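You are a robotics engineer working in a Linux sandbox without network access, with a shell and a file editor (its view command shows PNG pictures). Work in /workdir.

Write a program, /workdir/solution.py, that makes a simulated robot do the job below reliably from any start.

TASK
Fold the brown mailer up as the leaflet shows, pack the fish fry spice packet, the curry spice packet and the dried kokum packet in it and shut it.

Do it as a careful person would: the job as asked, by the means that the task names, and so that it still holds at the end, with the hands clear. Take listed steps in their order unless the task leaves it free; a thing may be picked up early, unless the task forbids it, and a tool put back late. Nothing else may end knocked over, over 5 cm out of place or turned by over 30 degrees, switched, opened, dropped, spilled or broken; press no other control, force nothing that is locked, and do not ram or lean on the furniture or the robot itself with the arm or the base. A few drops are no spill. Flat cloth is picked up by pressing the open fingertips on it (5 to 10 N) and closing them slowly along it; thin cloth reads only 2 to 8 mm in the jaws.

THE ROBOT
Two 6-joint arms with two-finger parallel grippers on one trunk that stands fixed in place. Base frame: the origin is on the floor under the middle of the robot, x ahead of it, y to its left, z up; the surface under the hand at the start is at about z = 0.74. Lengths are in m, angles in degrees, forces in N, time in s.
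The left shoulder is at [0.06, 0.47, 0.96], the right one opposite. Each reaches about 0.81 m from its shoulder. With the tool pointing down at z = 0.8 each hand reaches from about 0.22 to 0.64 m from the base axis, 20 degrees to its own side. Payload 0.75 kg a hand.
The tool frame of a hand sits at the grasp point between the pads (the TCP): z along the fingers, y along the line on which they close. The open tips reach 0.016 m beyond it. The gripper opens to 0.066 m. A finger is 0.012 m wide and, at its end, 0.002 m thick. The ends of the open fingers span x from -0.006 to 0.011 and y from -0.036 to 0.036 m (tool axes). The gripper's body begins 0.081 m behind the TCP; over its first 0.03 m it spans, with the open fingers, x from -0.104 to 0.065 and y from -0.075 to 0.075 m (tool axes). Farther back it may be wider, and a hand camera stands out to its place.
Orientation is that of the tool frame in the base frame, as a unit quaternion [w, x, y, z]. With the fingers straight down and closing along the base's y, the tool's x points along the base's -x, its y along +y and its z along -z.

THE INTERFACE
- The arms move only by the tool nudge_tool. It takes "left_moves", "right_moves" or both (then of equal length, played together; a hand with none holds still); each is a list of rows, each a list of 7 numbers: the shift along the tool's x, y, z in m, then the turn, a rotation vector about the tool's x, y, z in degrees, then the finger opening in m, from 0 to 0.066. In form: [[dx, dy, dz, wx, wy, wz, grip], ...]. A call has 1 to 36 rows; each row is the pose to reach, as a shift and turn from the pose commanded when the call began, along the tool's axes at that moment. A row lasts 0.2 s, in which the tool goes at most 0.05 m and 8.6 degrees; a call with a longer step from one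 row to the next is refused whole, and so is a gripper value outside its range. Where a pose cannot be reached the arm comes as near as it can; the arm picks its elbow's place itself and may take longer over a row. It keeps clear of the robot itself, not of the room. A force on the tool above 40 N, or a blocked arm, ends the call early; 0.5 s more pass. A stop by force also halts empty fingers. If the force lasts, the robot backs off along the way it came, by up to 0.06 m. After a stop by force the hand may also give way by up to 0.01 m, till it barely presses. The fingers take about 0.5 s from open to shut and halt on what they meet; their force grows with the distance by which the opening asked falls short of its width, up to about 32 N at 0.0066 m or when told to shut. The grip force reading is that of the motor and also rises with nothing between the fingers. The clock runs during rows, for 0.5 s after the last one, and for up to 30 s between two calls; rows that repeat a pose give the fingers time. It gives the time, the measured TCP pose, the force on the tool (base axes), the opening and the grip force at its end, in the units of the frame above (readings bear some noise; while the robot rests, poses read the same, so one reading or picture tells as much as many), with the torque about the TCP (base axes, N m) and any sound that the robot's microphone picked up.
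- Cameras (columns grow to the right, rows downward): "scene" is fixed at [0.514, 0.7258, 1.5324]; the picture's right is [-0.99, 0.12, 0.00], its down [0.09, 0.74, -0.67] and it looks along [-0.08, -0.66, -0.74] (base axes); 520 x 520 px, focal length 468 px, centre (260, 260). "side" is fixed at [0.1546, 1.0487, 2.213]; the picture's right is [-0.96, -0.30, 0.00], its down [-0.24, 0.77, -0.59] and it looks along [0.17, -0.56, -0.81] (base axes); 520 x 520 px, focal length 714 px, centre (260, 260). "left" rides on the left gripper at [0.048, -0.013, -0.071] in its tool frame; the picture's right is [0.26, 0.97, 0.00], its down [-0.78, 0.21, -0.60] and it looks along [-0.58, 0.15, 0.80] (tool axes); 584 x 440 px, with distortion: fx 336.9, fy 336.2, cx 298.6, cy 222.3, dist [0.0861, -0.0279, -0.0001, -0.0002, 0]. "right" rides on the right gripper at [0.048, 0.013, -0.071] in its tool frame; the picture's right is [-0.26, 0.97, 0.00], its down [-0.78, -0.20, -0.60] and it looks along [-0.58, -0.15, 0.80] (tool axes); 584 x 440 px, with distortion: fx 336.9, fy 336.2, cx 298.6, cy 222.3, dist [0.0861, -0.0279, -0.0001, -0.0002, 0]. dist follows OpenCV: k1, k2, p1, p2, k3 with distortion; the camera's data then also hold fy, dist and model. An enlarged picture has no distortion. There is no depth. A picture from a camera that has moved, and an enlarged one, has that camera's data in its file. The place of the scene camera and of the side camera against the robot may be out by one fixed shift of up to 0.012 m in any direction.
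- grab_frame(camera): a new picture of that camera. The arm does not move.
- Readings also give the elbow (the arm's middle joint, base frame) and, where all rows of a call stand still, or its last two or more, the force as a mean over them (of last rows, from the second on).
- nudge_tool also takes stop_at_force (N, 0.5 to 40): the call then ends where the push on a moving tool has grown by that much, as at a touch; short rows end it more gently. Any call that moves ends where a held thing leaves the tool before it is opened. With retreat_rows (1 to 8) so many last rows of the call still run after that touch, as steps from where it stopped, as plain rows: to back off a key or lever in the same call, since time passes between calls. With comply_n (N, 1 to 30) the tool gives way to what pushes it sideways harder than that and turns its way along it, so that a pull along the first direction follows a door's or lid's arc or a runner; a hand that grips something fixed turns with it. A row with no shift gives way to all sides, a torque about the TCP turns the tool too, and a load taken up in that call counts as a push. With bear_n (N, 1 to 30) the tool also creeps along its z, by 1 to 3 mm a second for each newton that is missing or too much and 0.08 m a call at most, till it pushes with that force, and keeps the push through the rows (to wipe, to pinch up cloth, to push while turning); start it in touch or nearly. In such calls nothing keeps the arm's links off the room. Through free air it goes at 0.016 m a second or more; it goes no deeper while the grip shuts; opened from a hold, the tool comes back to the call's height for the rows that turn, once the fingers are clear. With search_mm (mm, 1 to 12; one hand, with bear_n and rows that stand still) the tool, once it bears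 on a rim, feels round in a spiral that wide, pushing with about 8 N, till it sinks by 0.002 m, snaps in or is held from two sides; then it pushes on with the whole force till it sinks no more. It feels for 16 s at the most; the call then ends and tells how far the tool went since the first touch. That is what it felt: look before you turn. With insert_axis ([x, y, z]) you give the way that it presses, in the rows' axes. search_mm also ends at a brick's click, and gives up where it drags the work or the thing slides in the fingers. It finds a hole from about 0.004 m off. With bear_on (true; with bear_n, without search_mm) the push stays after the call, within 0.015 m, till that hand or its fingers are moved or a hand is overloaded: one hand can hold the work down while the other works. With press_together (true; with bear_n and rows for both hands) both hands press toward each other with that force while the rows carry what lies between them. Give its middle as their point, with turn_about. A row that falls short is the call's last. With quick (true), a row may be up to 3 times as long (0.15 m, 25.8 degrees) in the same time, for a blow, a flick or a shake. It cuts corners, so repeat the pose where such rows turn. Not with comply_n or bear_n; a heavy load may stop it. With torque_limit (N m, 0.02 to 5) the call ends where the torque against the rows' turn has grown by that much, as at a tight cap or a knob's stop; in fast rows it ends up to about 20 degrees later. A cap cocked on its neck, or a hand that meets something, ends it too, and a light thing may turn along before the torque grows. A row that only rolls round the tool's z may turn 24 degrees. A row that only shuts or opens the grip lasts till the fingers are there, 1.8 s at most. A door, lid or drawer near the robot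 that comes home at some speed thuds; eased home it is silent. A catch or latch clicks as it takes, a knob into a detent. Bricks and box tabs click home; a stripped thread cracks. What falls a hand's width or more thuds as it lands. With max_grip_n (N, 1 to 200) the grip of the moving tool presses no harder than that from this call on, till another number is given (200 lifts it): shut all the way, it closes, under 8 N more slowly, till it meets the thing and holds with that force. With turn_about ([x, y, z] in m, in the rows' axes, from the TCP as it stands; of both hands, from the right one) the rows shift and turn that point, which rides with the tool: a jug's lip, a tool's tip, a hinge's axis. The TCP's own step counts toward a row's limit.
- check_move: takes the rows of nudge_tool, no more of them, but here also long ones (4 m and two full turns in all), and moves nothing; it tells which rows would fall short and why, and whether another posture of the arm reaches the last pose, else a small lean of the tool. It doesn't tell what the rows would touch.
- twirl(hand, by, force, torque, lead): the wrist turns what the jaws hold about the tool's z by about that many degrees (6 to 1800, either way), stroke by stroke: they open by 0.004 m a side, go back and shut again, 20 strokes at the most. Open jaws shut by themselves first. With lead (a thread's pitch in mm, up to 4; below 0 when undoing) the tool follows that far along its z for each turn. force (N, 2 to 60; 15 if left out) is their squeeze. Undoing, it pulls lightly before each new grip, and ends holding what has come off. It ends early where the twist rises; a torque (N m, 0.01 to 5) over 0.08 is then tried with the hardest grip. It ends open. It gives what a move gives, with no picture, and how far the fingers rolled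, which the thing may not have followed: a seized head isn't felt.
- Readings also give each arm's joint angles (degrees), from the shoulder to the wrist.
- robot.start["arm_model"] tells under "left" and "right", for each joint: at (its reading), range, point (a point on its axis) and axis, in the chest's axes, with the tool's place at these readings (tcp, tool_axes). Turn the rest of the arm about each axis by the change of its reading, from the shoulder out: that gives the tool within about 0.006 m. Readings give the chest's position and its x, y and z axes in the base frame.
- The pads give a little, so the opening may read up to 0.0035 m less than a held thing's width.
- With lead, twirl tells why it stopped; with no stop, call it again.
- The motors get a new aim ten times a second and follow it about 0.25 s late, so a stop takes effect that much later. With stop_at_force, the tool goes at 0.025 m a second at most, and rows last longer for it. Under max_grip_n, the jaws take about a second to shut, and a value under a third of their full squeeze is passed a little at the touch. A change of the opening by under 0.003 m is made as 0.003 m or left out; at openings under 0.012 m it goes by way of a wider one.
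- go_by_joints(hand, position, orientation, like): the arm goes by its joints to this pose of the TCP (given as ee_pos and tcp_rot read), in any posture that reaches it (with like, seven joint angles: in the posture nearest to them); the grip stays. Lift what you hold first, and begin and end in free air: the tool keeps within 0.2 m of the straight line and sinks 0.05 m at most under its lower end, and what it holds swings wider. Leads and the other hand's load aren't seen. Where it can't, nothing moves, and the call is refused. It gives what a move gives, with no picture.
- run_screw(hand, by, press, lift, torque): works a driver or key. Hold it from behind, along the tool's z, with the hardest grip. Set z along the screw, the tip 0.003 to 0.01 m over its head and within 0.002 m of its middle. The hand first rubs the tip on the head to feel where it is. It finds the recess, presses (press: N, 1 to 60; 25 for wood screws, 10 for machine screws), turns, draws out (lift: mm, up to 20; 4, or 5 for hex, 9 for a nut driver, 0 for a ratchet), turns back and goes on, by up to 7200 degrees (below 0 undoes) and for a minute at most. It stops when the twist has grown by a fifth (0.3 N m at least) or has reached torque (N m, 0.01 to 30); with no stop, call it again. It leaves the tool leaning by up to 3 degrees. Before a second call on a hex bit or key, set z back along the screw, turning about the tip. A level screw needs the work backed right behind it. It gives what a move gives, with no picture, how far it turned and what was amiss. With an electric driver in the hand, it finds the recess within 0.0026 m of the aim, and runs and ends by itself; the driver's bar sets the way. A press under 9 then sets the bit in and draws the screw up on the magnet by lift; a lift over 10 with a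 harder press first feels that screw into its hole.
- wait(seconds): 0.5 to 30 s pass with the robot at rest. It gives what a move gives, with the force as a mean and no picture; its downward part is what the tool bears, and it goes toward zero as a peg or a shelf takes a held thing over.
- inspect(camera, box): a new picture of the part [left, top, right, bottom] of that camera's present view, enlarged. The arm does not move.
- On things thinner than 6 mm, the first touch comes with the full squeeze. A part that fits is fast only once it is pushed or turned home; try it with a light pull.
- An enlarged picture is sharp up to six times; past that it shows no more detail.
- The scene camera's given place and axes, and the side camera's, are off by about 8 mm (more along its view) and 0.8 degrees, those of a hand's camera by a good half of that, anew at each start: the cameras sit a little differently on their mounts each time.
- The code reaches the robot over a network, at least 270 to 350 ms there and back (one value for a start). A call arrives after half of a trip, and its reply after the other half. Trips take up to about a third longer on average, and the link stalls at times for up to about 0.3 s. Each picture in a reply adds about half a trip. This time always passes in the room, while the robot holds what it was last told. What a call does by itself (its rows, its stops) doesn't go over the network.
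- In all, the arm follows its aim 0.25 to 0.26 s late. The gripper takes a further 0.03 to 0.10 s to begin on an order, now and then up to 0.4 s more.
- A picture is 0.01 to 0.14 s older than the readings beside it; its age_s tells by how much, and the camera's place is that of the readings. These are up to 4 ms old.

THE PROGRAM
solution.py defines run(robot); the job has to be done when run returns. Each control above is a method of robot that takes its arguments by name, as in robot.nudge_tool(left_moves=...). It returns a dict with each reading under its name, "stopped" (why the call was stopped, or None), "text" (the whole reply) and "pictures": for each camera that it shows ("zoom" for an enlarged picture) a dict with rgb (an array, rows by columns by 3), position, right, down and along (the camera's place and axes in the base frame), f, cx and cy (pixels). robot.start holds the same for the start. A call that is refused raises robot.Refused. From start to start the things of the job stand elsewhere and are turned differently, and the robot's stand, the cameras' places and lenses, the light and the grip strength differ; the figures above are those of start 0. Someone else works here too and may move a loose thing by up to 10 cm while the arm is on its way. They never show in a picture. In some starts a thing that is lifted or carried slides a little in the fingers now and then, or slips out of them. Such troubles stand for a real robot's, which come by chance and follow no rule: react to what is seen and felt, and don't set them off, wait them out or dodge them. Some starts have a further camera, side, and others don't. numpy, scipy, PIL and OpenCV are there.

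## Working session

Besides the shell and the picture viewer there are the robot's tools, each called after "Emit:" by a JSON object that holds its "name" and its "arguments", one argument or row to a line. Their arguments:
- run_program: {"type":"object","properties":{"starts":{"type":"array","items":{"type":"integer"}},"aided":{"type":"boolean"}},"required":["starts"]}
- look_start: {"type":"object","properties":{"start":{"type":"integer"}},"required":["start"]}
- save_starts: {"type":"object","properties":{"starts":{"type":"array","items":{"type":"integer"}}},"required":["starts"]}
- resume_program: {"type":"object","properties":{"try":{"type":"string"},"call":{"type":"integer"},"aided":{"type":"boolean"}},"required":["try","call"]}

Start 0 reads:
clock: 0.0
left_ee_pos: [0.336, 0.1057, 0.986]
left_tcp_rot: [-0.005, 0.002, 1.0, 0.005]
left_contact_force: [-0.3, -0.1, -0.3]
left_wrist_torque: [-0.03, 0.01, 0.0]
left_width: 0.0661
left_grasp_force: 0.0
left_joint angles: [52.8, 20.8, 0.0, 75.6, 0.1, 84.5, 52.5]
left_elbow: [0.1579, 0.3411, 1.219]
right_ee_pos: [0.3093, -0.1708, 1.0669]
right_tcp_rot: [-0.003, -0.002, 1.0, -0.006]
right_contact_force: [-0.3, -0.4, -0.1]
right_wrist_torque: [0.0, 0.0, -0.01]
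right_width: 0.0661
right_grasp_force: 0.0
right_joint angles: [50.2, 6.4, 0.0, 80.7, -0.1, 93.8, 50.0]
right_elbow: [0.119, -0.3991, 1.251]
chest position: [0.0, -0.0, 0.96]
chest axes: [[1.0, 0.0004, 0.0], [-0.0004, 1.0, 0.0], [0.0, 0.0, 1.0]]
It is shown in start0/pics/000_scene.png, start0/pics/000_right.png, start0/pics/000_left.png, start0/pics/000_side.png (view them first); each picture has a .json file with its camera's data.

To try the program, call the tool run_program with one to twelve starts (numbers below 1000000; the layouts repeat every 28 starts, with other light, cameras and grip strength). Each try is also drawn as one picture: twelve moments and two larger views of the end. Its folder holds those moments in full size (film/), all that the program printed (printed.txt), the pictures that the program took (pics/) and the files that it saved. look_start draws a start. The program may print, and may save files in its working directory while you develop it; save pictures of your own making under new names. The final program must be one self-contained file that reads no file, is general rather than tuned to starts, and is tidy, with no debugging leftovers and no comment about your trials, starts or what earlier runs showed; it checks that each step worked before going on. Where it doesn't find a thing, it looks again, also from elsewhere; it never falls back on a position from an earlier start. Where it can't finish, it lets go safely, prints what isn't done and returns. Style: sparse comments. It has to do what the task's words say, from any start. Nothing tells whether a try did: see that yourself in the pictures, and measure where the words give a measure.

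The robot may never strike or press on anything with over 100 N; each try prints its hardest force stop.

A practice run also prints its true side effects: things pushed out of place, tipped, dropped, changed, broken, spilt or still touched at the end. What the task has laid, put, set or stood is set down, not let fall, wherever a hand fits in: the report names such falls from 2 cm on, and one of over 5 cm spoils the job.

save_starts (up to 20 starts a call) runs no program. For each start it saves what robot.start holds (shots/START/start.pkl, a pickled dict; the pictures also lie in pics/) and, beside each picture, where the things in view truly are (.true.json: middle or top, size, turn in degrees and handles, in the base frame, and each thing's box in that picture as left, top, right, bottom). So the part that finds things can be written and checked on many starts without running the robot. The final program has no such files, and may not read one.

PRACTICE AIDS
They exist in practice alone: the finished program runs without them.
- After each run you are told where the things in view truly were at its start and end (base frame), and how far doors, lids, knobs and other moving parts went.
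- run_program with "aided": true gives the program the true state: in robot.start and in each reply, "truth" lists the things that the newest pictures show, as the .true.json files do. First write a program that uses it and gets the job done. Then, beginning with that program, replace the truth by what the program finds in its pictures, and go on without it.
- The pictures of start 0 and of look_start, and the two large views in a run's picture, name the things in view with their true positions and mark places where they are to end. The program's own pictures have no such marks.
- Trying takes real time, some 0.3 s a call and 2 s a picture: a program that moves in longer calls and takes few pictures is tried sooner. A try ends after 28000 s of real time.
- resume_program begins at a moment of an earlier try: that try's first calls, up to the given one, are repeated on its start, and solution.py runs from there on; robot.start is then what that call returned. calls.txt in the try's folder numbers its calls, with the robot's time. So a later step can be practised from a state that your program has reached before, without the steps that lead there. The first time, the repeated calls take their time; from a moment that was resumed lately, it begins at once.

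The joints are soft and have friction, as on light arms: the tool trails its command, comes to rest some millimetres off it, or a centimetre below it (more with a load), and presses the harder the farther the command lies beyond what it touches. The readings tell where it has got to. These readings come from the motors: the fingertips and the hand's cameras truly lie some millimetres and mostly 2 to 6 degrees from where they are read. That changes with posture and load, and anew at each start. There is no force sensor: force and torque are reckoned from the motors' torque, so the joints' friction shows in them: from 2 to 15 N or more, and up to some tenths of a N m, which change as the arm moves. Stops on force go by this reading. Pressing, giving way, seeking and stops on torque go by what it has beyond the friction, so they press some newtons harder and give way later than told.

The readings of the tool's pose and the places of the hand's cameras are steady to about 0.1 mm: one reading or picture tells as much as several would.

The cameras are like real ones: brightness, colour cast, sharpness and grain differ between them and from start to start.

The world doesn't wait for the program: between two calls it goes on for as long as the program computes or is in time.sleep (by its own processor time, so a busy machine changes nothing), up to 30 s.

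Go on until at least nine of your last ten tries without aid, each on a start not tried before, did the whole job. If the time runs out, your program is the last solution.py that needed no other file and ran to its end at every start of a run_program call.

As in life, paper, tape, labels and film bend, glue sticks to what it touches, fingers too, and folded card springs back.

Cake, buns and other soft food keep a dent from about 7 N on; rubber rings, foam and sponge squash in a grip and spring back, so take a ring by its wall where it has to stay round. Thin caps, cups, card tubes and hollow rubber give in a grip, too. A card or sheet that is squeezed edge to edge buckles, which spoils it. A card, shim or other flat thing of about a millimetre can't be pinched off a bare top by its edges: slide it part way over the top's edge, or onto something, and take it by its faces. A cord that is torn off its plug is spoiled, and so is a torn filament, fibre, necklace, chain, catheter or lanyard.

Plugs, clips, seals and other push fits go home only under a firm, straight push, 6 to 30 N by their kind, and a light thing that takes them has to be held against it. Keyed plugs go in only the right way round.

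```bash
cd /workdir; ls -laR . | head -50; cat start0/pics/*.json; nproc; free -g; python3 -c "import numpy, scipy, cv2, PIL; print(numpy.__version__, scipy.__version__, cv2.__version__, PIL.__version__)"; python3 --version
```

```text
.:
total 16
drwxr-xr-x  4 agent agent 4096 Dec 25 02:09 .
drwxr-xr-x 22 root  root  4096 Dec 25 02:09 ..
drwxr-xr-x  2 agent agent 4096 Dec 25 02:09 pics
drwxr-xr-x  3 agent agent 4096 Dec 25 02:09 start0

./pics:
total 8
drwxr-xr-x 2 agent agent 4096 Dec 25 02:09 .
drwxr-xr-x 4 agent agent 4096 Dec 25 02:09 ..

./start0:
total 12
drwxr-xr-x 3 agent agent 4096 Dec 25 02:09 .
drwxr-xr-x 4 agent agent 4096 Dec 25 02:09 ..
drwxr-xr-x 2 agent agent 4096 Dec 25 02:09 pics

./start0/pics:
total 1412
drwxr-xr-x 2 agent agent   4096 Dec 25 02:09 .
drwxr-xr-x 3 agent agent   4096 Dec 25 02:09 ..
-rw-r--r-- 1 agent agent    278 Jan  1  1970 000_left.json
-rw-r--r-- 1 agent agent 321516 Jan  1  1970 000_left.png
-rw-r--r-- 1 agent agent    280 Jan  1  1970 000_right.json
-rw-r--r-- 1 agent agent 307187 Jan  1  1970 000_right.png
-rw-r--r-- 1 agent agent    196 Jan  1  1970 000_scene.json
-rw-r--r-- 1 agent agent 408924 Jan  1  1970 000_scene.png
-rw-r--r-- 1 agent agent    198 Jan  1  1970 000_side.json
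-rw-r--r-- 1 agent agent 378424 Jan  1  1970 000_side.png
{"position": [0.2896, 0.0924, 1.0579], "right": [-0.2514, 0.9678, 0.0133], "down": [0.7826, 0.1951, 0.5911], "along": [0.5695, 0.1591, -0.8064], "f": 336.9, "cx": 298.6, "cy": 222.3, "fy": 336.2, "dist": [0.0861, -0.0279, -0.0001, -0.0002, 0], "model": "radial", "age_s": 0.086}{"position": [0.2621, -0.1581, 1.1381], "right": [0.254, 0.9671, -0.0142], "down": [0.7805, -0.1963, 0.5936], "along": [0.5712, -0.1619, -0.8047], "f": 336.9, "cx": 298.6, "cy": 222.3, "fy": 336.2, "dist": [0.0861, -0.0279, -0.0001, -0.0002, 0], "model": "radial", "age_s": 0.089}{"position": [0.514, 0.7258, 1.5324], "right": [-0.9927, 0.1205, 0.0], "down": [0.0896, 0.7378, -0.669], "along": [-0.0806, -0.6642, -0.7432], "f": 467.6, "cx": 260.0, "cy": 260.0, "age_s": 0.081}{"position": [0.1546, 1.0487, 2.213], "right": [-0.9551, -0.2962, 0.0], "down": [-0.2401, 0.7742, -0.5857], "along": [0.1735, -0.5594, -0.8105], "f": 714.3, "cx": 260.0, "cy": 260.0, "age_s": 0.074}2
               total        used        free      shared  buff/cache   available
Mem:               3           0           3           0           0           3
Swap:              0           0           0
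2.3.5 1.16.1 4.12.0 12.3.0
Python 3.13.15
```

View /workdir/start0/pics/000_scene.png

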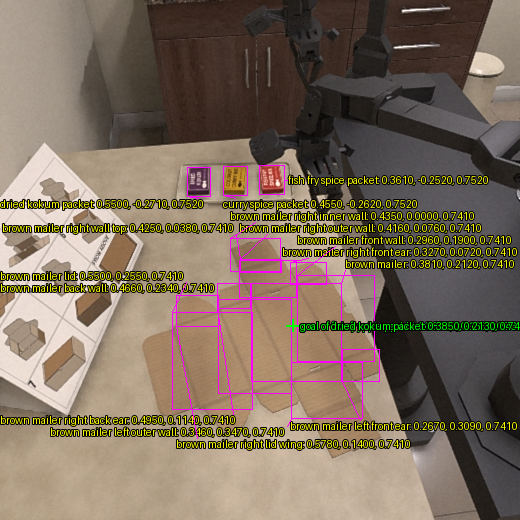

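View /workdir/start0/pics/000_right.png

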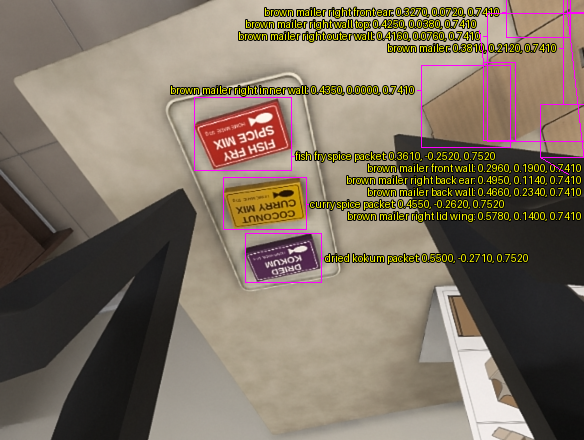

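View /workdir/start0/pics/000_left.png

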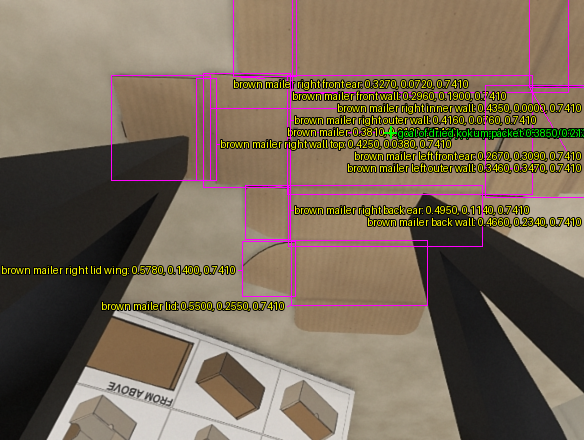

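View /workdir/start0/pics/000_side.png

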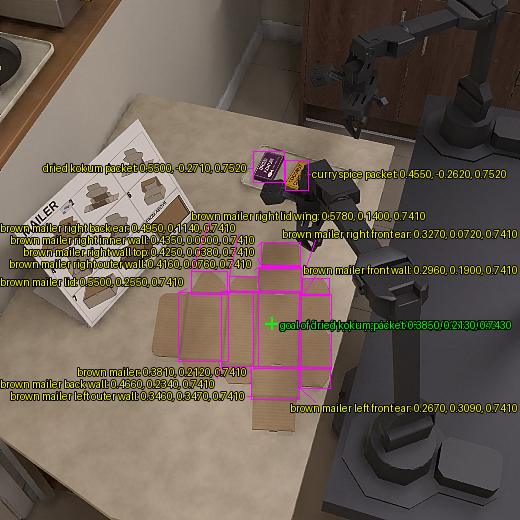

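Emit:
{"name": "save_starts", "arguments": {
  "starts": [0,1,2,3,4,5,6,7,8,9,10,11,12,13,14,15,16,17,18,19]
}}

```text
shots/0: start.pkl, pics/000_scene.true.json, pics/000_right.true.json, pics/000_left.true.json, pics/000_side.true.json
shots/1: start.pkl, pics/000_scene.true.json, pics/000_right.true.json, pics/000_left.true.json, pics/000_side.true.json
shots/2: start.pkl, pics/000_scene.true.json, pics/000_right.true.json, pics/000_left.true.json, pics/000_side.true.json
shots/3: start.pkl, pics/000_scene.true.json, pics/000_right.true.json, pics/000_left.true.json, pics/000_side.true.json
shots/4: start.pkl, pics/000_scene.true.json, pics/000_right.true.json, pics/000_left.true.json, pics/000_side.true.json
shots/5: start.pkl, pics/000_scene.true.json, pics/000_right.true.json, pics/000_left.true.json, pics/000_side.true.json
shots/6: start.pkl, pics/000_scene.true.json, pics/000_right.true.json, pics/000_left.true.json, pics/000_side.true.json
shots/7: start.pkl, pics/000_scene.true.json, pics/000_right.true.json, pics/000_left.true.json, pics/000_side.true.json
shots/8: start.pkl, pics/000_scene.true.json, pics/000_right.true.json, pics/000_left.true.json, pics/000_side.true.json
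shots/9: start.pkl, pics/000_scene.true.json, pics/000_right.true.json, pics/000_left.true.json, pics/000_side.true.json
shots/10: start.pkl, pics/000_scene.true.json, pics/000_right.true.json, pics/000_left.true.json, pics/000_side.true.json
shots/11: start.pkl, pics/000_scene.true.json, pics/000_right.true.json, pics/000_left.true.json, pics/000_side.true.json
shots/12: start.pkl, pics/000_scene.true.json, pics/000_right.true.json, pics/000_left.true.json, pics/000_side.true.json
shots/13: start.pkl, pics/000_scene.true.json, pics/000_right.true.json, pics/000_left.true.json, pics/000_side.true.json
shots/14: start.pkl, pics/000_scene.true.json, pics/000_right.true.json, pics/000_left.true.json, pics/000_side.true.json
shots/15: start.pkl, pics/000_scene.true.json, pics/000_right.true.json, pics/000_left.true.json, pics/000_side.true.json
shots/16: start.pkl, pics/000_scene.true.json, pics/000_right.true.json, pics/000_left.true.json, pics/000_side.true.json
shots/17: start.pkl, pics/000_scene.true.json, pics/000_right.true.json, pics/000_left.true.json, pics/000_side.true.json
shots/18: start.pkl, pics/000_scene.true.json, pics/000_right.true.json, pics/000_left.true.json, pics/000_side.true.json
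shots/19: start.pkl, pics/000_scene.true.json, pics/000_right.true.json, pics/000_left.true.json, pics/000_side.true.json
```

Emit:
{"name": "save_starts", "arguments": {
  "starts": [20,21,22,23,24,25,26,27]
}}

```text
shots/20: start.pkl, pics/000_scene.true.json, pics/000_right.true.json, pics/000_left.true.json, pics/000_side.true.json
shots/21: start.pkl, pics/000_scene.true.json, pics/000_right.true.json, pics/000_left.true.json, pics/000_side.true.json
shots/22: start.pkl, pics/000_scene.true.json, pics/000_right.true.json, pics/000_left.true.json, pics/000_side.true.json
shots/23: start.pkl, pics/000_scene.true.json, pics/000_right.true.json, pics/000_left.true.json, pics/000_side.true.json
shots/24: start.pkl, pics/000_scene.true.json, pics/000_right.true.json, pics/000_left.true.json, pics/000_side.true.json
shots/25: start.pkl, pics/000_scene.true.json, pics/000_right.true.json, pics/000_left.true.json, pics/000_side.true.json
shots/26: start.pkl, pics/000_scene.true.json, pics/000_right.true.json, pics/000_left.true.json, pics/000_side.true.json
shots/27: start.pkl, pics/000_scene.true.json, pics/000_right.true.json, pics/000_left.true.json, pics/000_side.true.json
```

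```bash
cd /workdir; ls shots/0 shots/0/pics; cat shots/0/pics/000_side.true.json; echo; python3 -c "
import pickle
d=pickle.load(open('shots/0/start.pkl','rb'))
for k,v in d.items():
    if k=='pictures':
        for c,p in v.items(): print(c,{a:(b.shape if hasattr(b,'shape') and b.ndim>1 else b) for a,b in p.items()})
    else: print(k,repr(v))
"
```

```text
shots/0:
pics
start.pkl

shots/0/pics:
000_left.json
000_left.png
000_left.true.json
000_right.json
000_right.png
000_right.true.json
000_scene.json
000_scene.png
000_scene.true.json
000_side.json
000_side.png
000_side.true.json
{"time_s": 0.0, "things": [{"name": "brown mailer", "centre": [0.381, 0.212, 0.741], "size": [0.206, 0.103, 0.003], "yaw": -76.0, "tilt": 0, "foot_top_z": [0.74, 0.743], "box": [253, 291, 301, 368]}, {"name": "fish fry spice packet", "centre": [0.361, -0.252, 0.752], "size": [0.1, 0.056, 0.016], "yaw": -93.0, "tilt": 0, "foot_top_z": [0.744, 0.76]}, {"name": "brown mailer inside", "top": [0.385, 0.213, 0.743], "size": [0.162, 0.076], "yaw": -76.0}, {"name": "curry spice packet", "centre": [0.455, -0.262, 0.752], "size": [0.1, 0.056, 0.016], "yaw": -100.0, "tilt": 0, "foot_top_z": [0.744, 0.76], "box": [285, 160, 308, 190]}, {"name": "dried kokum packet", "centre": [0.55, -0.271, 0.752], "size": [0.1, 0.056, 0.016], "yaw": -94.0, "tilt": 0, "foot_top_z": [0.744, 0.76], "box": [253, 151, 284, 182]}, {"name": "brown mailer right front ear", "centre": [0.327, 0.072, 0.741], "handles": [[0.335, 0.056, 0.741]], "moves": "turns", "axis": [-0.97, -0.25, 0.0], "pivot": [0.32, 0.093, 0.741], "now": -0.0, "shut_open": [90.0, 0.0], "box": [302, 278, 329, 295]}, {"name": "brown mailer right outer wall", "centre": [0.416, 0.076, 0.741], "moves": "turns", "axis": [-0.97, -0.25, 0.0], "pivot": [0.407, 0.112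, 0.741], "now": -0.0, "shut_open": [90.0, 0.0], "box": [258, 267, 301, 293]}, {"name": "brown mailer front wall", "centre": [0.296, 0.19, 0.741], "moves": "turns", "axis": [-0.25, 0.97, 0.0], "pivot": [0.331, 0.199, 0.741], "now": -0.0, "shut_open": [90.0, 0.0], "box": [299, 294, 331, 369]}, {"name": "brown mailer right wall top", "centre": [0.425, 0.038, 0.741], "moves": "turns", "axis": [-0.97, -0.25, 0.0], "pivot": [0.425, 0.041, 0.741], "now": 0.0, "shut_open": [90.0, 0.0], "box": [261, 265, 300, 268]}, {"name": "brown mailer right inner wall", "centre": [0.435, 0.0, 0.741], "handles": [[0.442, -0.028, 0.741]], "moves": "turns", "axis": [-0.97, -0.25, 0.0], "pivot": [0.426, 0.034, 0.741], "now": 0.0, "shut_open": [90.0, 0.0], "box": [261, 242, 300, 266]}, {"name": "brown mailer right back ear", "centre": [0.495, 0.114, 0.741], "handles": [[0.496, 0.097, 0.741]], "moves": "turns", "axis": [-0.97, -0.25, 0.0], "pivot": [0.492, 0.137, 0.741], "now": 0.0, "shut_open": [90.0, 0.0], "box": [229, 276, 258, 292]}, {"name": "brown mailer back wall", "centre": [0.466, 0.234, 0.741], "moves": "turns", "axis": [0.25, -0.97, 0.0], "pivot": [0.431, 0.225, 0.741], "now": -0.0, "shut_open": [90.0, 0.0], "box": [221, 291, 258, 366]}, {"name": "brown mailer left front ear", "centre": [0.267, 0.309, 0.741], "handles": [[0.266, 0.326, 0.741]], "moves": "turns", "axis": [0.97, 0.25, 0.0], "pivot": [0.27, 0.287, 0.741], "now": -0.0, "shut_open": [90.0, 0.0], "box": [300, 367, 330, 388]}, {"name": "brown mailer left outer wall", "centre": [0.346, 0.347, 0.741], "moves": "turns", "axis": [0.97, 0.25, 0.0], "pivot": [0.355, 0.312, 0.741], "now": -0.0, "shut_open": [90.0, 0.0], "box": [251, 366, 299, 399]}, {"name": "brown mailer right lid wing", "centre": [0.578, 0.14, 0.741], "handles": [[0.594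, 0.113, 0.741]], "moves": "turns", "axis": [-0.97, -0.25, 0.0], "pivot": [0.571, 0.165, 0.741], "now": 0.0, "shut_open": [90.0, 0.0], "box": [191, 271, 227, 294]}, {"name": "brown mailer lid", "centre": [0.55, 0.255, 0.741], "moves": "turns", "axis": [0.25, -0.97, 0.0], "pivot": [0.502, 0.243, 0.741], "now": -0.0, "shut_open": [90.0, 0.0], "box": [178, 292, 228, 361]}]}
stopped None
text 'clock: 0.0\nleft_ee_pos: [0.336, 0.1057, 0.986]\nleft_tcp_rot: [-0.005, 0.002, 1.0, 0.005]\nleft_contact_force: [-0.3, -0.1, -0.3]\nleft_wrist_torque: [-0.03, 0.01, 0.0]\nleft_width: 0.0661\nleft_grasp_force: 0.0\nleft_joint angles: [52.8, 20.8, 0.0, 75.6, 0.1, 84.5, 52.5]\nleft_elbow: [0.1579, 0.3411, 1.219]\nright_ee_pos: [0.3093, -0.1708, 1.0669]\nright_tcp_rot: [-0.003, -0.002, 1.0, -0.006]\nright_contact_force: [-0.3, -0.4, -0.1]\nright_wrist_torque: [0.0, 0.0, -0.01]\nright_width: 0.0661\nright_grasp_force: 0.0\nright_joint angles: [50.2, 6.4, 0.0, 80.7, -0.1, 93.8, 50.0]\nright_elbow: [0.119, -0.3991, 1.251]\nchest position: [0.0, -0.0, 0.96]\nchest axes: [[1.0, 0.0004, 0.0], [-0.0004, 1.0, 0.0], [0.0, 0.0, 1.0]]'
clock 0.0
left_ee_pos [0.336, 0.1057, 0.986]
left_tcp_rot [-0.005, 0.002, 1.0, 0.005]
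left_contact_force [-0.3, -0.1, -0.3]
left_wrist_torque [-0.03, 0.01, 0.0]
left_width 0.0661
left_grasp_force 0.0
left_joint angles [52.8, 20.8, 0.0, 75.6, 0.1, 84.5, 52.5]
left_elbow [0.1579, 0.3411, 1.219]
right_ee_pos [0.3093, -0.1708, 1.0669]
right_tcp_rot [-0.003, -0.002, 1.0, -0.006]
right_contact_force [-0.3, -0.4, -0.1]
right_wrist_torque [0.0, 0.0, -0.01]
right_width 0.0661
right_grasp_force 0.0
right_joint angles [50.2, 6.4, 0.0, 80.7, -0.1, 93.8, 50.0]
right_elbow [0.119, -0.3991, 1.251]
chest position [0.0, -0.0, 0.96]
chest axes [[1.0, 0.0004, 0.0], [-0.0004, 1.0, 0.0], [0.0, 0.0, 1.0]]
scene {'position': array([0.514 , 0.7258, 1.5324]), 'right': array([-0.9927,  0.1205,  0.    ]), 'down': array([ 0.0896,  0.7378, -0.669 ]), 'along': array([-0.0806, -0.6642, -0.7432]), 'f': 467.6, 'cx': 260.0, 'cy': 260.0, 'age_s': 0.081, 'rgb': (520, 520, 3)}
right {'position': array([ 0.2621, -0.1581,  1.1381]), 'right': array([ 0.254 ,  0.9671, -0.0142]), 'down': array([ 0.7805, -0.1963,  0.5936]), 'along': array([ 0.5712, -0.1619, -0.8047]), 'f': 336.9, 'cx': 298.6, 'cy': 222.3, 'fy': 336.2, 'dist': array([ 0.0861, -0.0279, -0.0001, -0.0002,  0.    ]), 'model': 'radial', 'age_s': 0.089, 'rgb': (440, 584, 3)}
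left {'position': array([0.2896, 0.0924, 1.0579]), 'right': array([-0.2514,  0.9678,  0.0133]), 'down': array([0.7826, 0.1951, 0.5911]), 'along': array([ 0.5695,  0.1591, -0.8064]), 'f': 336.9, 'cx': 298.6, 'cy': 222.3, 'fy': 336.2, 'dist': array([ 0.0861, -0.0279, -0.0001, -0.0002,  0.    ]), 'model': 'radial', 'age_s': 0.086, 'rgb': (440, 584, 3)}
side {'position': array([0.1546, 1.0487, 2.213 ]), 'right': array([-0.9551, -0.2962,  0.    ]), 'down': array([-0.2401,  0.7742, -0.5857]), 'along': array([ 0.1735, -0.5594, -0.8105]), 'f': 714.3, 'cx': 260.0, 'cy': 260.0, 'age_s': 0.074, 'rgb': (520, 520, 3)}
arm_model {'left': {'at': [52.8, 20.8, 0.0, 75.6, 0.12, 84.51, 52.54], 'range': [[-175.0, 175.0], [-104.0, 70.0], [0.0, 0.0], [2.0, 178.0], [-175.0, 175.0], [-105.0, 126.0], [-175.0, 175.0]], 'point': [[0.06, 0.47, -0.0481], [0.06, 0.47, 0.0], [0.06, 0.47, 0.0], [0.1581, 0.3408, 0.2593], [0.2782, 0.1825, 0.237], [0.3383, 0.1033, 0.2259], [0.3371, 0.1045, 0.1211]], 'axis': [[0.0, 0.0, -1.0], [0.7965, 0.6046, 0.0], [0.0, 0.0, 0.0], [0.7965, 0.6046, 0.0], [-0.6008, 0.7916, 0.1115], [0.7964, 0.6048, -0.002], [0.0111, -0.0114, 0.9999]], 'slides': [False, False, False, False, False, False, False], 'tcp': [0.3362, 0.1056, 0.0261], 'tool_axes': [[-0.9999, 0.0035, 0.0104], [0.0036, 0.9999, 0.0113], [-0.0103, 0.0114, -0.9999]]}, 'right': {'at': [50.24, 6.41, 0.0, 80.7, -0.1, 93.76, 49.99], 'range': [[-175.0, 175.0], [-104.0, 70.0], [0.0, 0.0], [2.0, 178.0], [-175.0, 175.0], [-105.0, 126.0], [-175.0, 175.0]], 'point': [[0.06, -0.47, -0.048], [0.06, -0.47, 0.0], [0.06, -0.47, 0.0], [0.1193, -0.3988, 0.2915], [0.247, -0.2452, 0.3016], [0.3109, -0.1684, 0.3066], [0.31, -0.1698, 0.2019]], 'axis': [[0.0, 0.0, 1.0], [-0.7688, 0.6395, 0.0], [0.0, 0.0, 0.0], [-0.7688, 0.6395, 0.0], [0.6387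, 0.7678, 0.0505], [-0.7687, 0.6396, -0.0017], [-0.0083, -0.0126, -0.9999]], 'slides': [False, False, False, False, False, False, False], 'tcp': [0.3093, -0.171, 0.1069], 'tool_axes': [[-1.0, -0.0034, 0.0076], [-0.0035, 0.9999, -0.0126], [-0.0075, -0.0126, -0.9999]]}}
```

```bash
cd /workdir; mkdir -p tools view; cat > tools/mont.py <<'E'
import sys
from PIL import Image, ImageDraw
def mont(files, out, cols=4, w=400, labels=None):
    ims=[Image.open(f).convert('RGB') if isinstance(f,str) else f for f in files]
    h=int(w*ims[0].height/ims[0].width)
    rows=(len(ims)+cols-1)//cols
    M=Image.new('RGB',(cols*w,rows*h))
    for i,im in enumerate(ims):
        t=im.resize((w,int(w*im.height/im.width)),Image.LANCZOS)
        if labels: ImageDraw.Draw(t).text((3,3),str(labels[i]),fill=(255,255,0))
        M.paste(t,((i%cols)*w,(i//cols)*h))
    M.save(out)
if __name__=='__main__':
    mont(sys.argv[4:],sys.argv[1],int(sys.argv[2]),int(sys.argv[3]),labels=[f.split('/')[-1] if 'shots' not in f else f for f in sys.argv[4:]])
E
python3 tools/mont.py view/m1.png 4 400 $(for i in $(seq 0 11); do echo shots/$i/pics/000_scene.png; done)
python3 - <<'E'
import json,glob,pickle
for s in range(28):
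    T={}
    for f in glob.glob(f'shots/{s}/pics/*.true.json'):
        for t in json.load(open(f))['things']: T[t['name']]=t
    d=pickle.load(open(f'shots/{s}/start.pkl','rb'))
    m=T['brown mailer']
    print(s,m['centre'],m['size'],m['yaw'],T.get('brown mailer inside',{}).get('size'),[ (n[:12],t['centre'],t['size'],t['yaw']) for n,t in T.items() if 'mailer' not in n], len(T))
E
```

```text
0 [0.381, 0.212, 0.741] [0.206, 0.103, 0.003] -76.0 [0.162, 0.076] [('fish fry spi', [0.361, -0.252, 0.752], [0.1, 0.056, 0.016], -93.0), ('curry spice ', [0.455, -0.262, 0.752], [0.1, 0.056, 0.016], -100.0), ('dried kokum ', [0.55, -0.271, 0.752], [0.1, 0.056, 0.016], -94.0)] 16
1 [0.398, 0.212, 0.741] [0.206, 0.103, 0.003] -61.0 [0.162, 0.076] [('fish fry spi', [0.425, -0.15, 0.752], [0.1, 0.056, 0.016], -128.0), ('curry spice ', [0.497, -0.212, 0.752], [0.1, 0.056, 0.016], -135.0), ('dried kokum ', [0.569, -0.274, 0.752], [0.1, 0.056, 0.016], -129.0), ('narrow parce', [0.497, -0.212, 0.745], [0.16, 0.3, 0.011], -131.0)] 16
2 [0.364, 0.18, 0.741] [0.206, 0.103, 0.003] -88.0 [0.162, 0.076] [('fish fry spi', [0.482, -0.341, 0.752], [0.1, 0.056, 0.016], 43.0), ('curry spice ', [0.42, -0.269, 0.752], [0.1, 0.056, 0.016], 36.0), ('dried kokum ', [0.359, -0.197, 0.752], [0.1, 0.056, 0.016], 42.0), ('narrow parce', [0.42, -0.269, 0.745], [0.16, 0.3, 0.011], 40.0)] 16
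3 [0.4, 0.159, 0.741] [0.206, 0.103, 0.003] -69.0 [0.162, 0.076] [('fish fry spi', [0.419, -0.285, 0.752], [0.1, 0.056, 0.016], -94.0), ('curry spice ', [0.513, -0.296, 0.752], [0.1, 0.056, 0.016], -101.0), ('dried kokum ', [0.607, -0.308, 0.752], [0.1, 0.056, 0.016], -95.0)] 16
4 [0.293, 0.215, 0.741] [0.206, 0.103, 0.003] -60.0 [0.162, 0.076] [('fish fry spi', [0.44, -0.294, 0.752], [0.1, 0.056, 0.016], 39.0), ('curry spice ', [0.384, -0.217, 0.752], [0.1, 0.056, 0.016], 32.0), ('dried kokum ', [0.328, -0.141, 0.752], [0.1, 0.056, 0.016], 38.0), ('narrow parce', [0.384, -0.217, 0.745], [0.16, 0.3, 0.011], 36.0)] 16
5 [0.388, 0.196, 0.741] [0.206, 0.103, 0.003] -65.0 [0.162, 0.076] [('fish fry spi', [0.463, -0.199, 0.752], [0.1, 0.056, 0.016], -135.0), ('curry spice ', [0.526, -0.27, 0.752], [0.1, 0.056, 0.016], -142.0), ('dried kokum ', [0.589, -0.34, 0.752], [0.1, 0.056, 0.016], -136.0)] 16
6 [0.376, 0.271, 0.741] [0.206, 0.103, 0.003] -112.0 [0.162, 0.076] [('fish fry spi', [0.43, -0.269, 0.752], [0.1, 0.056, 0.016], -79.0), ('curry spice ', [0.524, -0.255, 0.752], [0.1, 0.056, 0.016], -86.0), ('dried kokum ', [0.618, -0.241, 0.752], [0.1, 0.056, 0.016], -80.0), ('narrow parce', [0.524, -0.255, 0.745], [0.16, 0.3, 0.011], -82.0)] 16
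7 [0.33, 0.129, 0.741] [0.206, 0.103, 0.003] -64.0 [0.162, 0.076] [('fish fry spi', [0.418, -0.326, 0.752], [0.1, 0.056, 0.016], -93.0), ('curry spice ', [0.512, -0.336, 0.752], [0.1, 0.056, 0.016], -100.0), ('dried kokum ', [0.606, -0.346, 0.752], [0.1, 0.056, 0.016], -94.0), ('narrow parce', [0.512, -0.336, 0.745], [0.16, 0.3, 0.011], -96.0)] 16
8 [0.391, 0.277, 0.741] [0.206, 0.103, 0.003] -99.0 [0.162, 0.076] [('fish fry spi', [0.44, -0.265, 0.752], [0.1, 0.056, 0.016], 13.0), ('curry spice ', [0.424, -0.172, 0.752], [0.1, 0.056, 0.016], 6.0), ('dried kokum ', [0.407, -0.078, 0.752], [0.1, 0.056, 0.016], 12.0), ('narrow parce', [0.424, -0.172, 0.745], [0.16, 0.3, 0.011], 10.0)] 16
9 [0.328, 0.069, 0.741] [0.206, 0.103, 0.003] -105.0 [0.162, 0.076] [('fish fry spi', [0.421, -0.37, 0.752], [0.1, 0.056, 0.016], -52.0), ('curry spice ', [0.499, -0.316, 0.752], [0.1, 0.056, 0.016], -59.0), ('dried kokum ', [0.577, -0.261, 0.752], [0.1, 0.056, 0.016], -53.0), ('narrow parce', [0.499, -0.316, 0.745], [0.16, 0.3, 0.011], -55.0)] 16
10 [0.337, 0.225, 0.741] [0.206, 0.103, 0.003] -73.0 [0.162, 0.076] [('fish fry spi', [0.3, -0.165, 0.752], [0.1, 0.056, 0.016], -81.0), ('curry spice ', [0.395, -0.155, 0.752], [0.1, 0.056, 0.016], -88.0), ('dried kokum ', [0.489, -0.146, 0.752], [0.1, 0.056, 0.016], -82.0), ('narrow parce', [0.395, -0.155, 0.745], [0.16, 0.3, 0.011], -84.0)] 16
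11 [0.342, 0.041, 0.741] [0.206, 0.103, 0.003] -94.0 [0.162, 0.076] [('fish fry spi', [0.364, -0.317, 0.752], [0.1, 0.056, 0.016], -81.0), ('curry spice ', [0.459, -0.307, 0.752], [0.1, 0.056, 0.016], -88.0), ('dried kokum ', [0.553, -0.296, 0.752], [0.1, 0.056, 0.016], -82.0), ('narrow parce', [0.459, -0.307, 0.745], [0.16, 0.3, 0.011], -84.0)] 16
12 [0.257, 0.034, 0.741] [0.206, 0.103, 0.003] -101.0 [0.162, 0.076] [('fish fry spi', [0.495, -0.31, 0.752], [0.1, 0.056, 0.016], 81.0), ('curry spice ', [0.402, -0.29, 0.752], [0.1, 0.056, 0.016], 74.0), ('dried kokum ', [0.309, -0.271, 0.752], [0.1, 0.056, 0.016], 80.0), ('narrow parce', [0.402, -0.29, 0.745], [0.16, 0.3, 0.011], 78.0)] 16
13 [0.31, 0.157, 0.741] [0.206, 0.103, 0.003] -105.0 [0.162, 0.076] [('fish fry spi', [0.359, -0.209, 0.752], [0.1, 0.056, 0.016], -75.0), ('curry spice ', [0.452, -0.19, 0.752], [0.1, 0.056, 0.016], -82.0), ('dried kokum ', [0.545, -0.17, 0.752], [0.1, 0.056, 0.016], -76.0), ('narrow parce', [0.452, -0.19, 0.745], [0.16, 0.3, 0.011], -78.0)] 16
14 [0.347, 0.155, 0.741] [0.206, 0.103, 0.003] -67.0 [0.162, 0.076] [('fish fry spi', [0.564, -0.201, 0.752], [0.1, 0.056, 0.016], 86.0), ('curry spice ', [0.47, -0.189, 0.752], [0.1, 0.056, 0.016], 79.0), ('dried kokum ', [0.375, -0.178, 0.752], [0.1, 0.056, 0.016], 85.0)] 16
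15 [0.278, 0.075, 0.741] [0.206, 0.103, 0.003] -78.0 [0.162, 0.076] [('fish fry spi', [0.325, -0.292, 0.752], [0.1, 0.056, 0.016], -112.0), ('curry spice ', [0.411, -0.332, 0.752], [0.1, 0.056, 0.016], -119.0), ('dried kokum ', [0.497, -0.372, 0.752], [0.1, 0.056, 0.016], -113.0), ('narrow parce', [0.411, -0.332, 0.745], [0.16, 0.3, 0.011], -115.0)] 16
16 [0.308, 0.189, 0.741] [0.206, 0.103, 0.003] -127.0 [0.162, 0.076] [('fish fry spi', [0.586, -0.201, 0.752], [0.1, 0.056, 0.016], 140.0), ('curry spice ', [0.521, -0.27, 0.752], [0.1, 0.056, 0.016], 133.0), ('dried kokum ', [0.456, -0.339, 0.752], [0.1, 0.056, 0.016], 139.0)] 16
17 [0.309, 0.199, 0.741] [0.206, 0.103, 0.003] -75.0 [0.162, 0.076] [('fish fry spi', [0.572, -0.201, 0.752], [0.1, 0.056, 0.016], 97.0), ('curry spice ', [0.477, -0.208, 0.752], [0.1, 0.056, 0.016], 90.0), ('dried kokum ', [0.382, -0.214, 0.752], [0.1, 0.056, 0.016], 96.0)] 16
18 [0.451, 0.259, 0.741] [0.206, 0.103, 0.003] -70.0 [0.162, 0.076] [('fish fry spi', [0.614, -0.249, 0.752], [0.1, 0.056, 0.016], 67.0), ('curry spice ', [0.529, -0.207, 0.752], [0.1, 0.056, 0.016], 60.0), ('dried kokum ', [0.444, -0.165, 0.752], [0.1, 0.056, 0.016], 66.0), ('narrow parce', [0.529, -0.207, 0.745], [0.16, 0.3, 0.011], 64.0)] 16
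19 [0.308, 0.117, 0.741] [0.206, 0.103, 0.003] -106.0 [0.162, 0.076] [('fish fry spi', [0.413, -0.238, 0.752], [0.1, 0.056, 0.016], 163.0), ('curry spice ', [0.38, -0.327, 0.752], [0.1, 0.056, 0.016], 156.0), ('dried kokum ', [0.347, -0.416, 0.752], [0.1, 0.056, 0.016], 162.0), ('narrow parce', [0.38, -0.327, 0.745], [0.16, 0.3, 0.011], 160.0)] 16
20 [0.38, 0.21, 0.741] [0.206, 0.103, 0.003] -78.0 [0.162, 0.076] [('fish fry spi', [0.288, -0.203, 0.752], [0.1, 0.056, 0.016], -95.0), ('curry spice ', [0.382, -0.217, 0.752], [0.1, 0.056, 0.016], -102.0), ('dried kokum ', [0.476, -0.23, 0.752], [0.1, 0.056, 0.016], -96.0), ('narrow parce', [0.382, -0.217, 0.745], [0.16, 0.3, 0.011], -98.0)] 16
21 [0.273, 0.084, 0.741] [0.206, 0.103, 0.003] -72.0 [0.162, 0.076] [('fish fry spi', [0.565, -0.291, 0.752], [0.1, 0.056, 0.016], 119.0), ('curry spice ', [0.479, -0.332, 0.752], [0.1, 0.056, 0.016], 112.0), ('dried kokum ', [0.394, -0.374, 0.752], [0.1, 0.056, 0.016], 118.0), ('narrow parce', [0.479, -0.332, 0.745], [0.16, 0.3, 0.011], 116.0)] 16
22 [0.32, 0.203, 0.741] [0.206, 0.103, 0.003] -82.0 [0.162, 0.076] [('fish fry spi', [0.513, -0.182, 0.752], [0.1, 0.056, 0.016], 93.0), ('curry spice ', [0.418, -0.182, 0.752], [0.1, 0.056, 0.016], 86.0), ('dried kokum ', [0.323, -0.182, 0.752], [0.1, 0.056, 0.016], 92.0)] 16
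23 [0.397, 0.313, 0.741] [0.206, 0.103, 0.003] -111.0 [0.162, 0.076] [('fish fry spi', [0.327, -0.259, 0.752], [0.1, 0.056, 0.016], 6.0), ('curry spice ', [0.322, -0.164, 0.752], [0.1, 0.056, 0.016], -1.0), ('dried kokum ', [0.317, -0.069, 0.752], [0.1, 0.056, 0.016], 5.0), ('narrow parce', [0.322, -0.164, 0.745], [0.16, 0.3, 0.011], 3.0)] 16
24 [0.358, 0.204, 0.741] [0.206, 0.103, 0.003] -54.0 [0.162, 0.076] [('fish fry spi', [0.406, -0.256, 0.752], [0.1, 0.056, 0.016], -100.0), ('curry spice ', [0.498, -0.277, 0.752], [0.1, 0.056, 0.016], -107.0), ('dried kokum ', [0.591, -0.298, 0.752], [0.1, 0.056, 0.016], -101.0), ('narrow parce', [0.498, -0.277, 0.745], [0.16, 0.3, 0.011], -103.0)] 16
25 [0.376, 0.14, 0.741] [0.206, 0.103, 0.003] -62.0 [0.162, 0.076] [('fish fry spi', [0.651, -0.174, 0.752], [0.1, 0.056, 0.016], 126.0), ('curry spice ', [0.571, -0.226, 0.752], [0.1, 0.056, 0.016], 119.0), ('dried kokum ', [0.492, -0.278, 0.752], [0.1, 0.056, 0.016], 125.0)] 16
26 [0.324, 0.173, 0.741] [0.206, 0.103, 0.003] -98.0 [0.162, 0.076] [('fish fry spi', [0.337, -0.356, 0.752], [0.1, 0.056, 0.016], -23.0), ('curry spice ', [0.378, -0.27, 0.752], [0.1, 0.056, 0.016], -30.0), ('dried kokum ', [0.419, -0.184, 0.752], [0.1, 0.056, 0.016], -24.0), ('narrow parce', [0.378, -0.27, 0.745], [0.16, 0.3, 0.011], -26.0)] 16
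27 [0.289, 0.238, 0.741] [0.206, 0.103, 0.003] -93.0 [0.162, 0.076] [('fish fry spi', [0.343, -0.127, 0.752], [0.1, 0.056, 0.016], -162.0), ('curry spice ', [0.368, -0.218, 0.752], [0.1, 0.056, 0.016], -169.0), ('dried kokum ', [0.392, -0.31, 0.752], [0.1, 0.056, 0.016], -163.0)] 16
```

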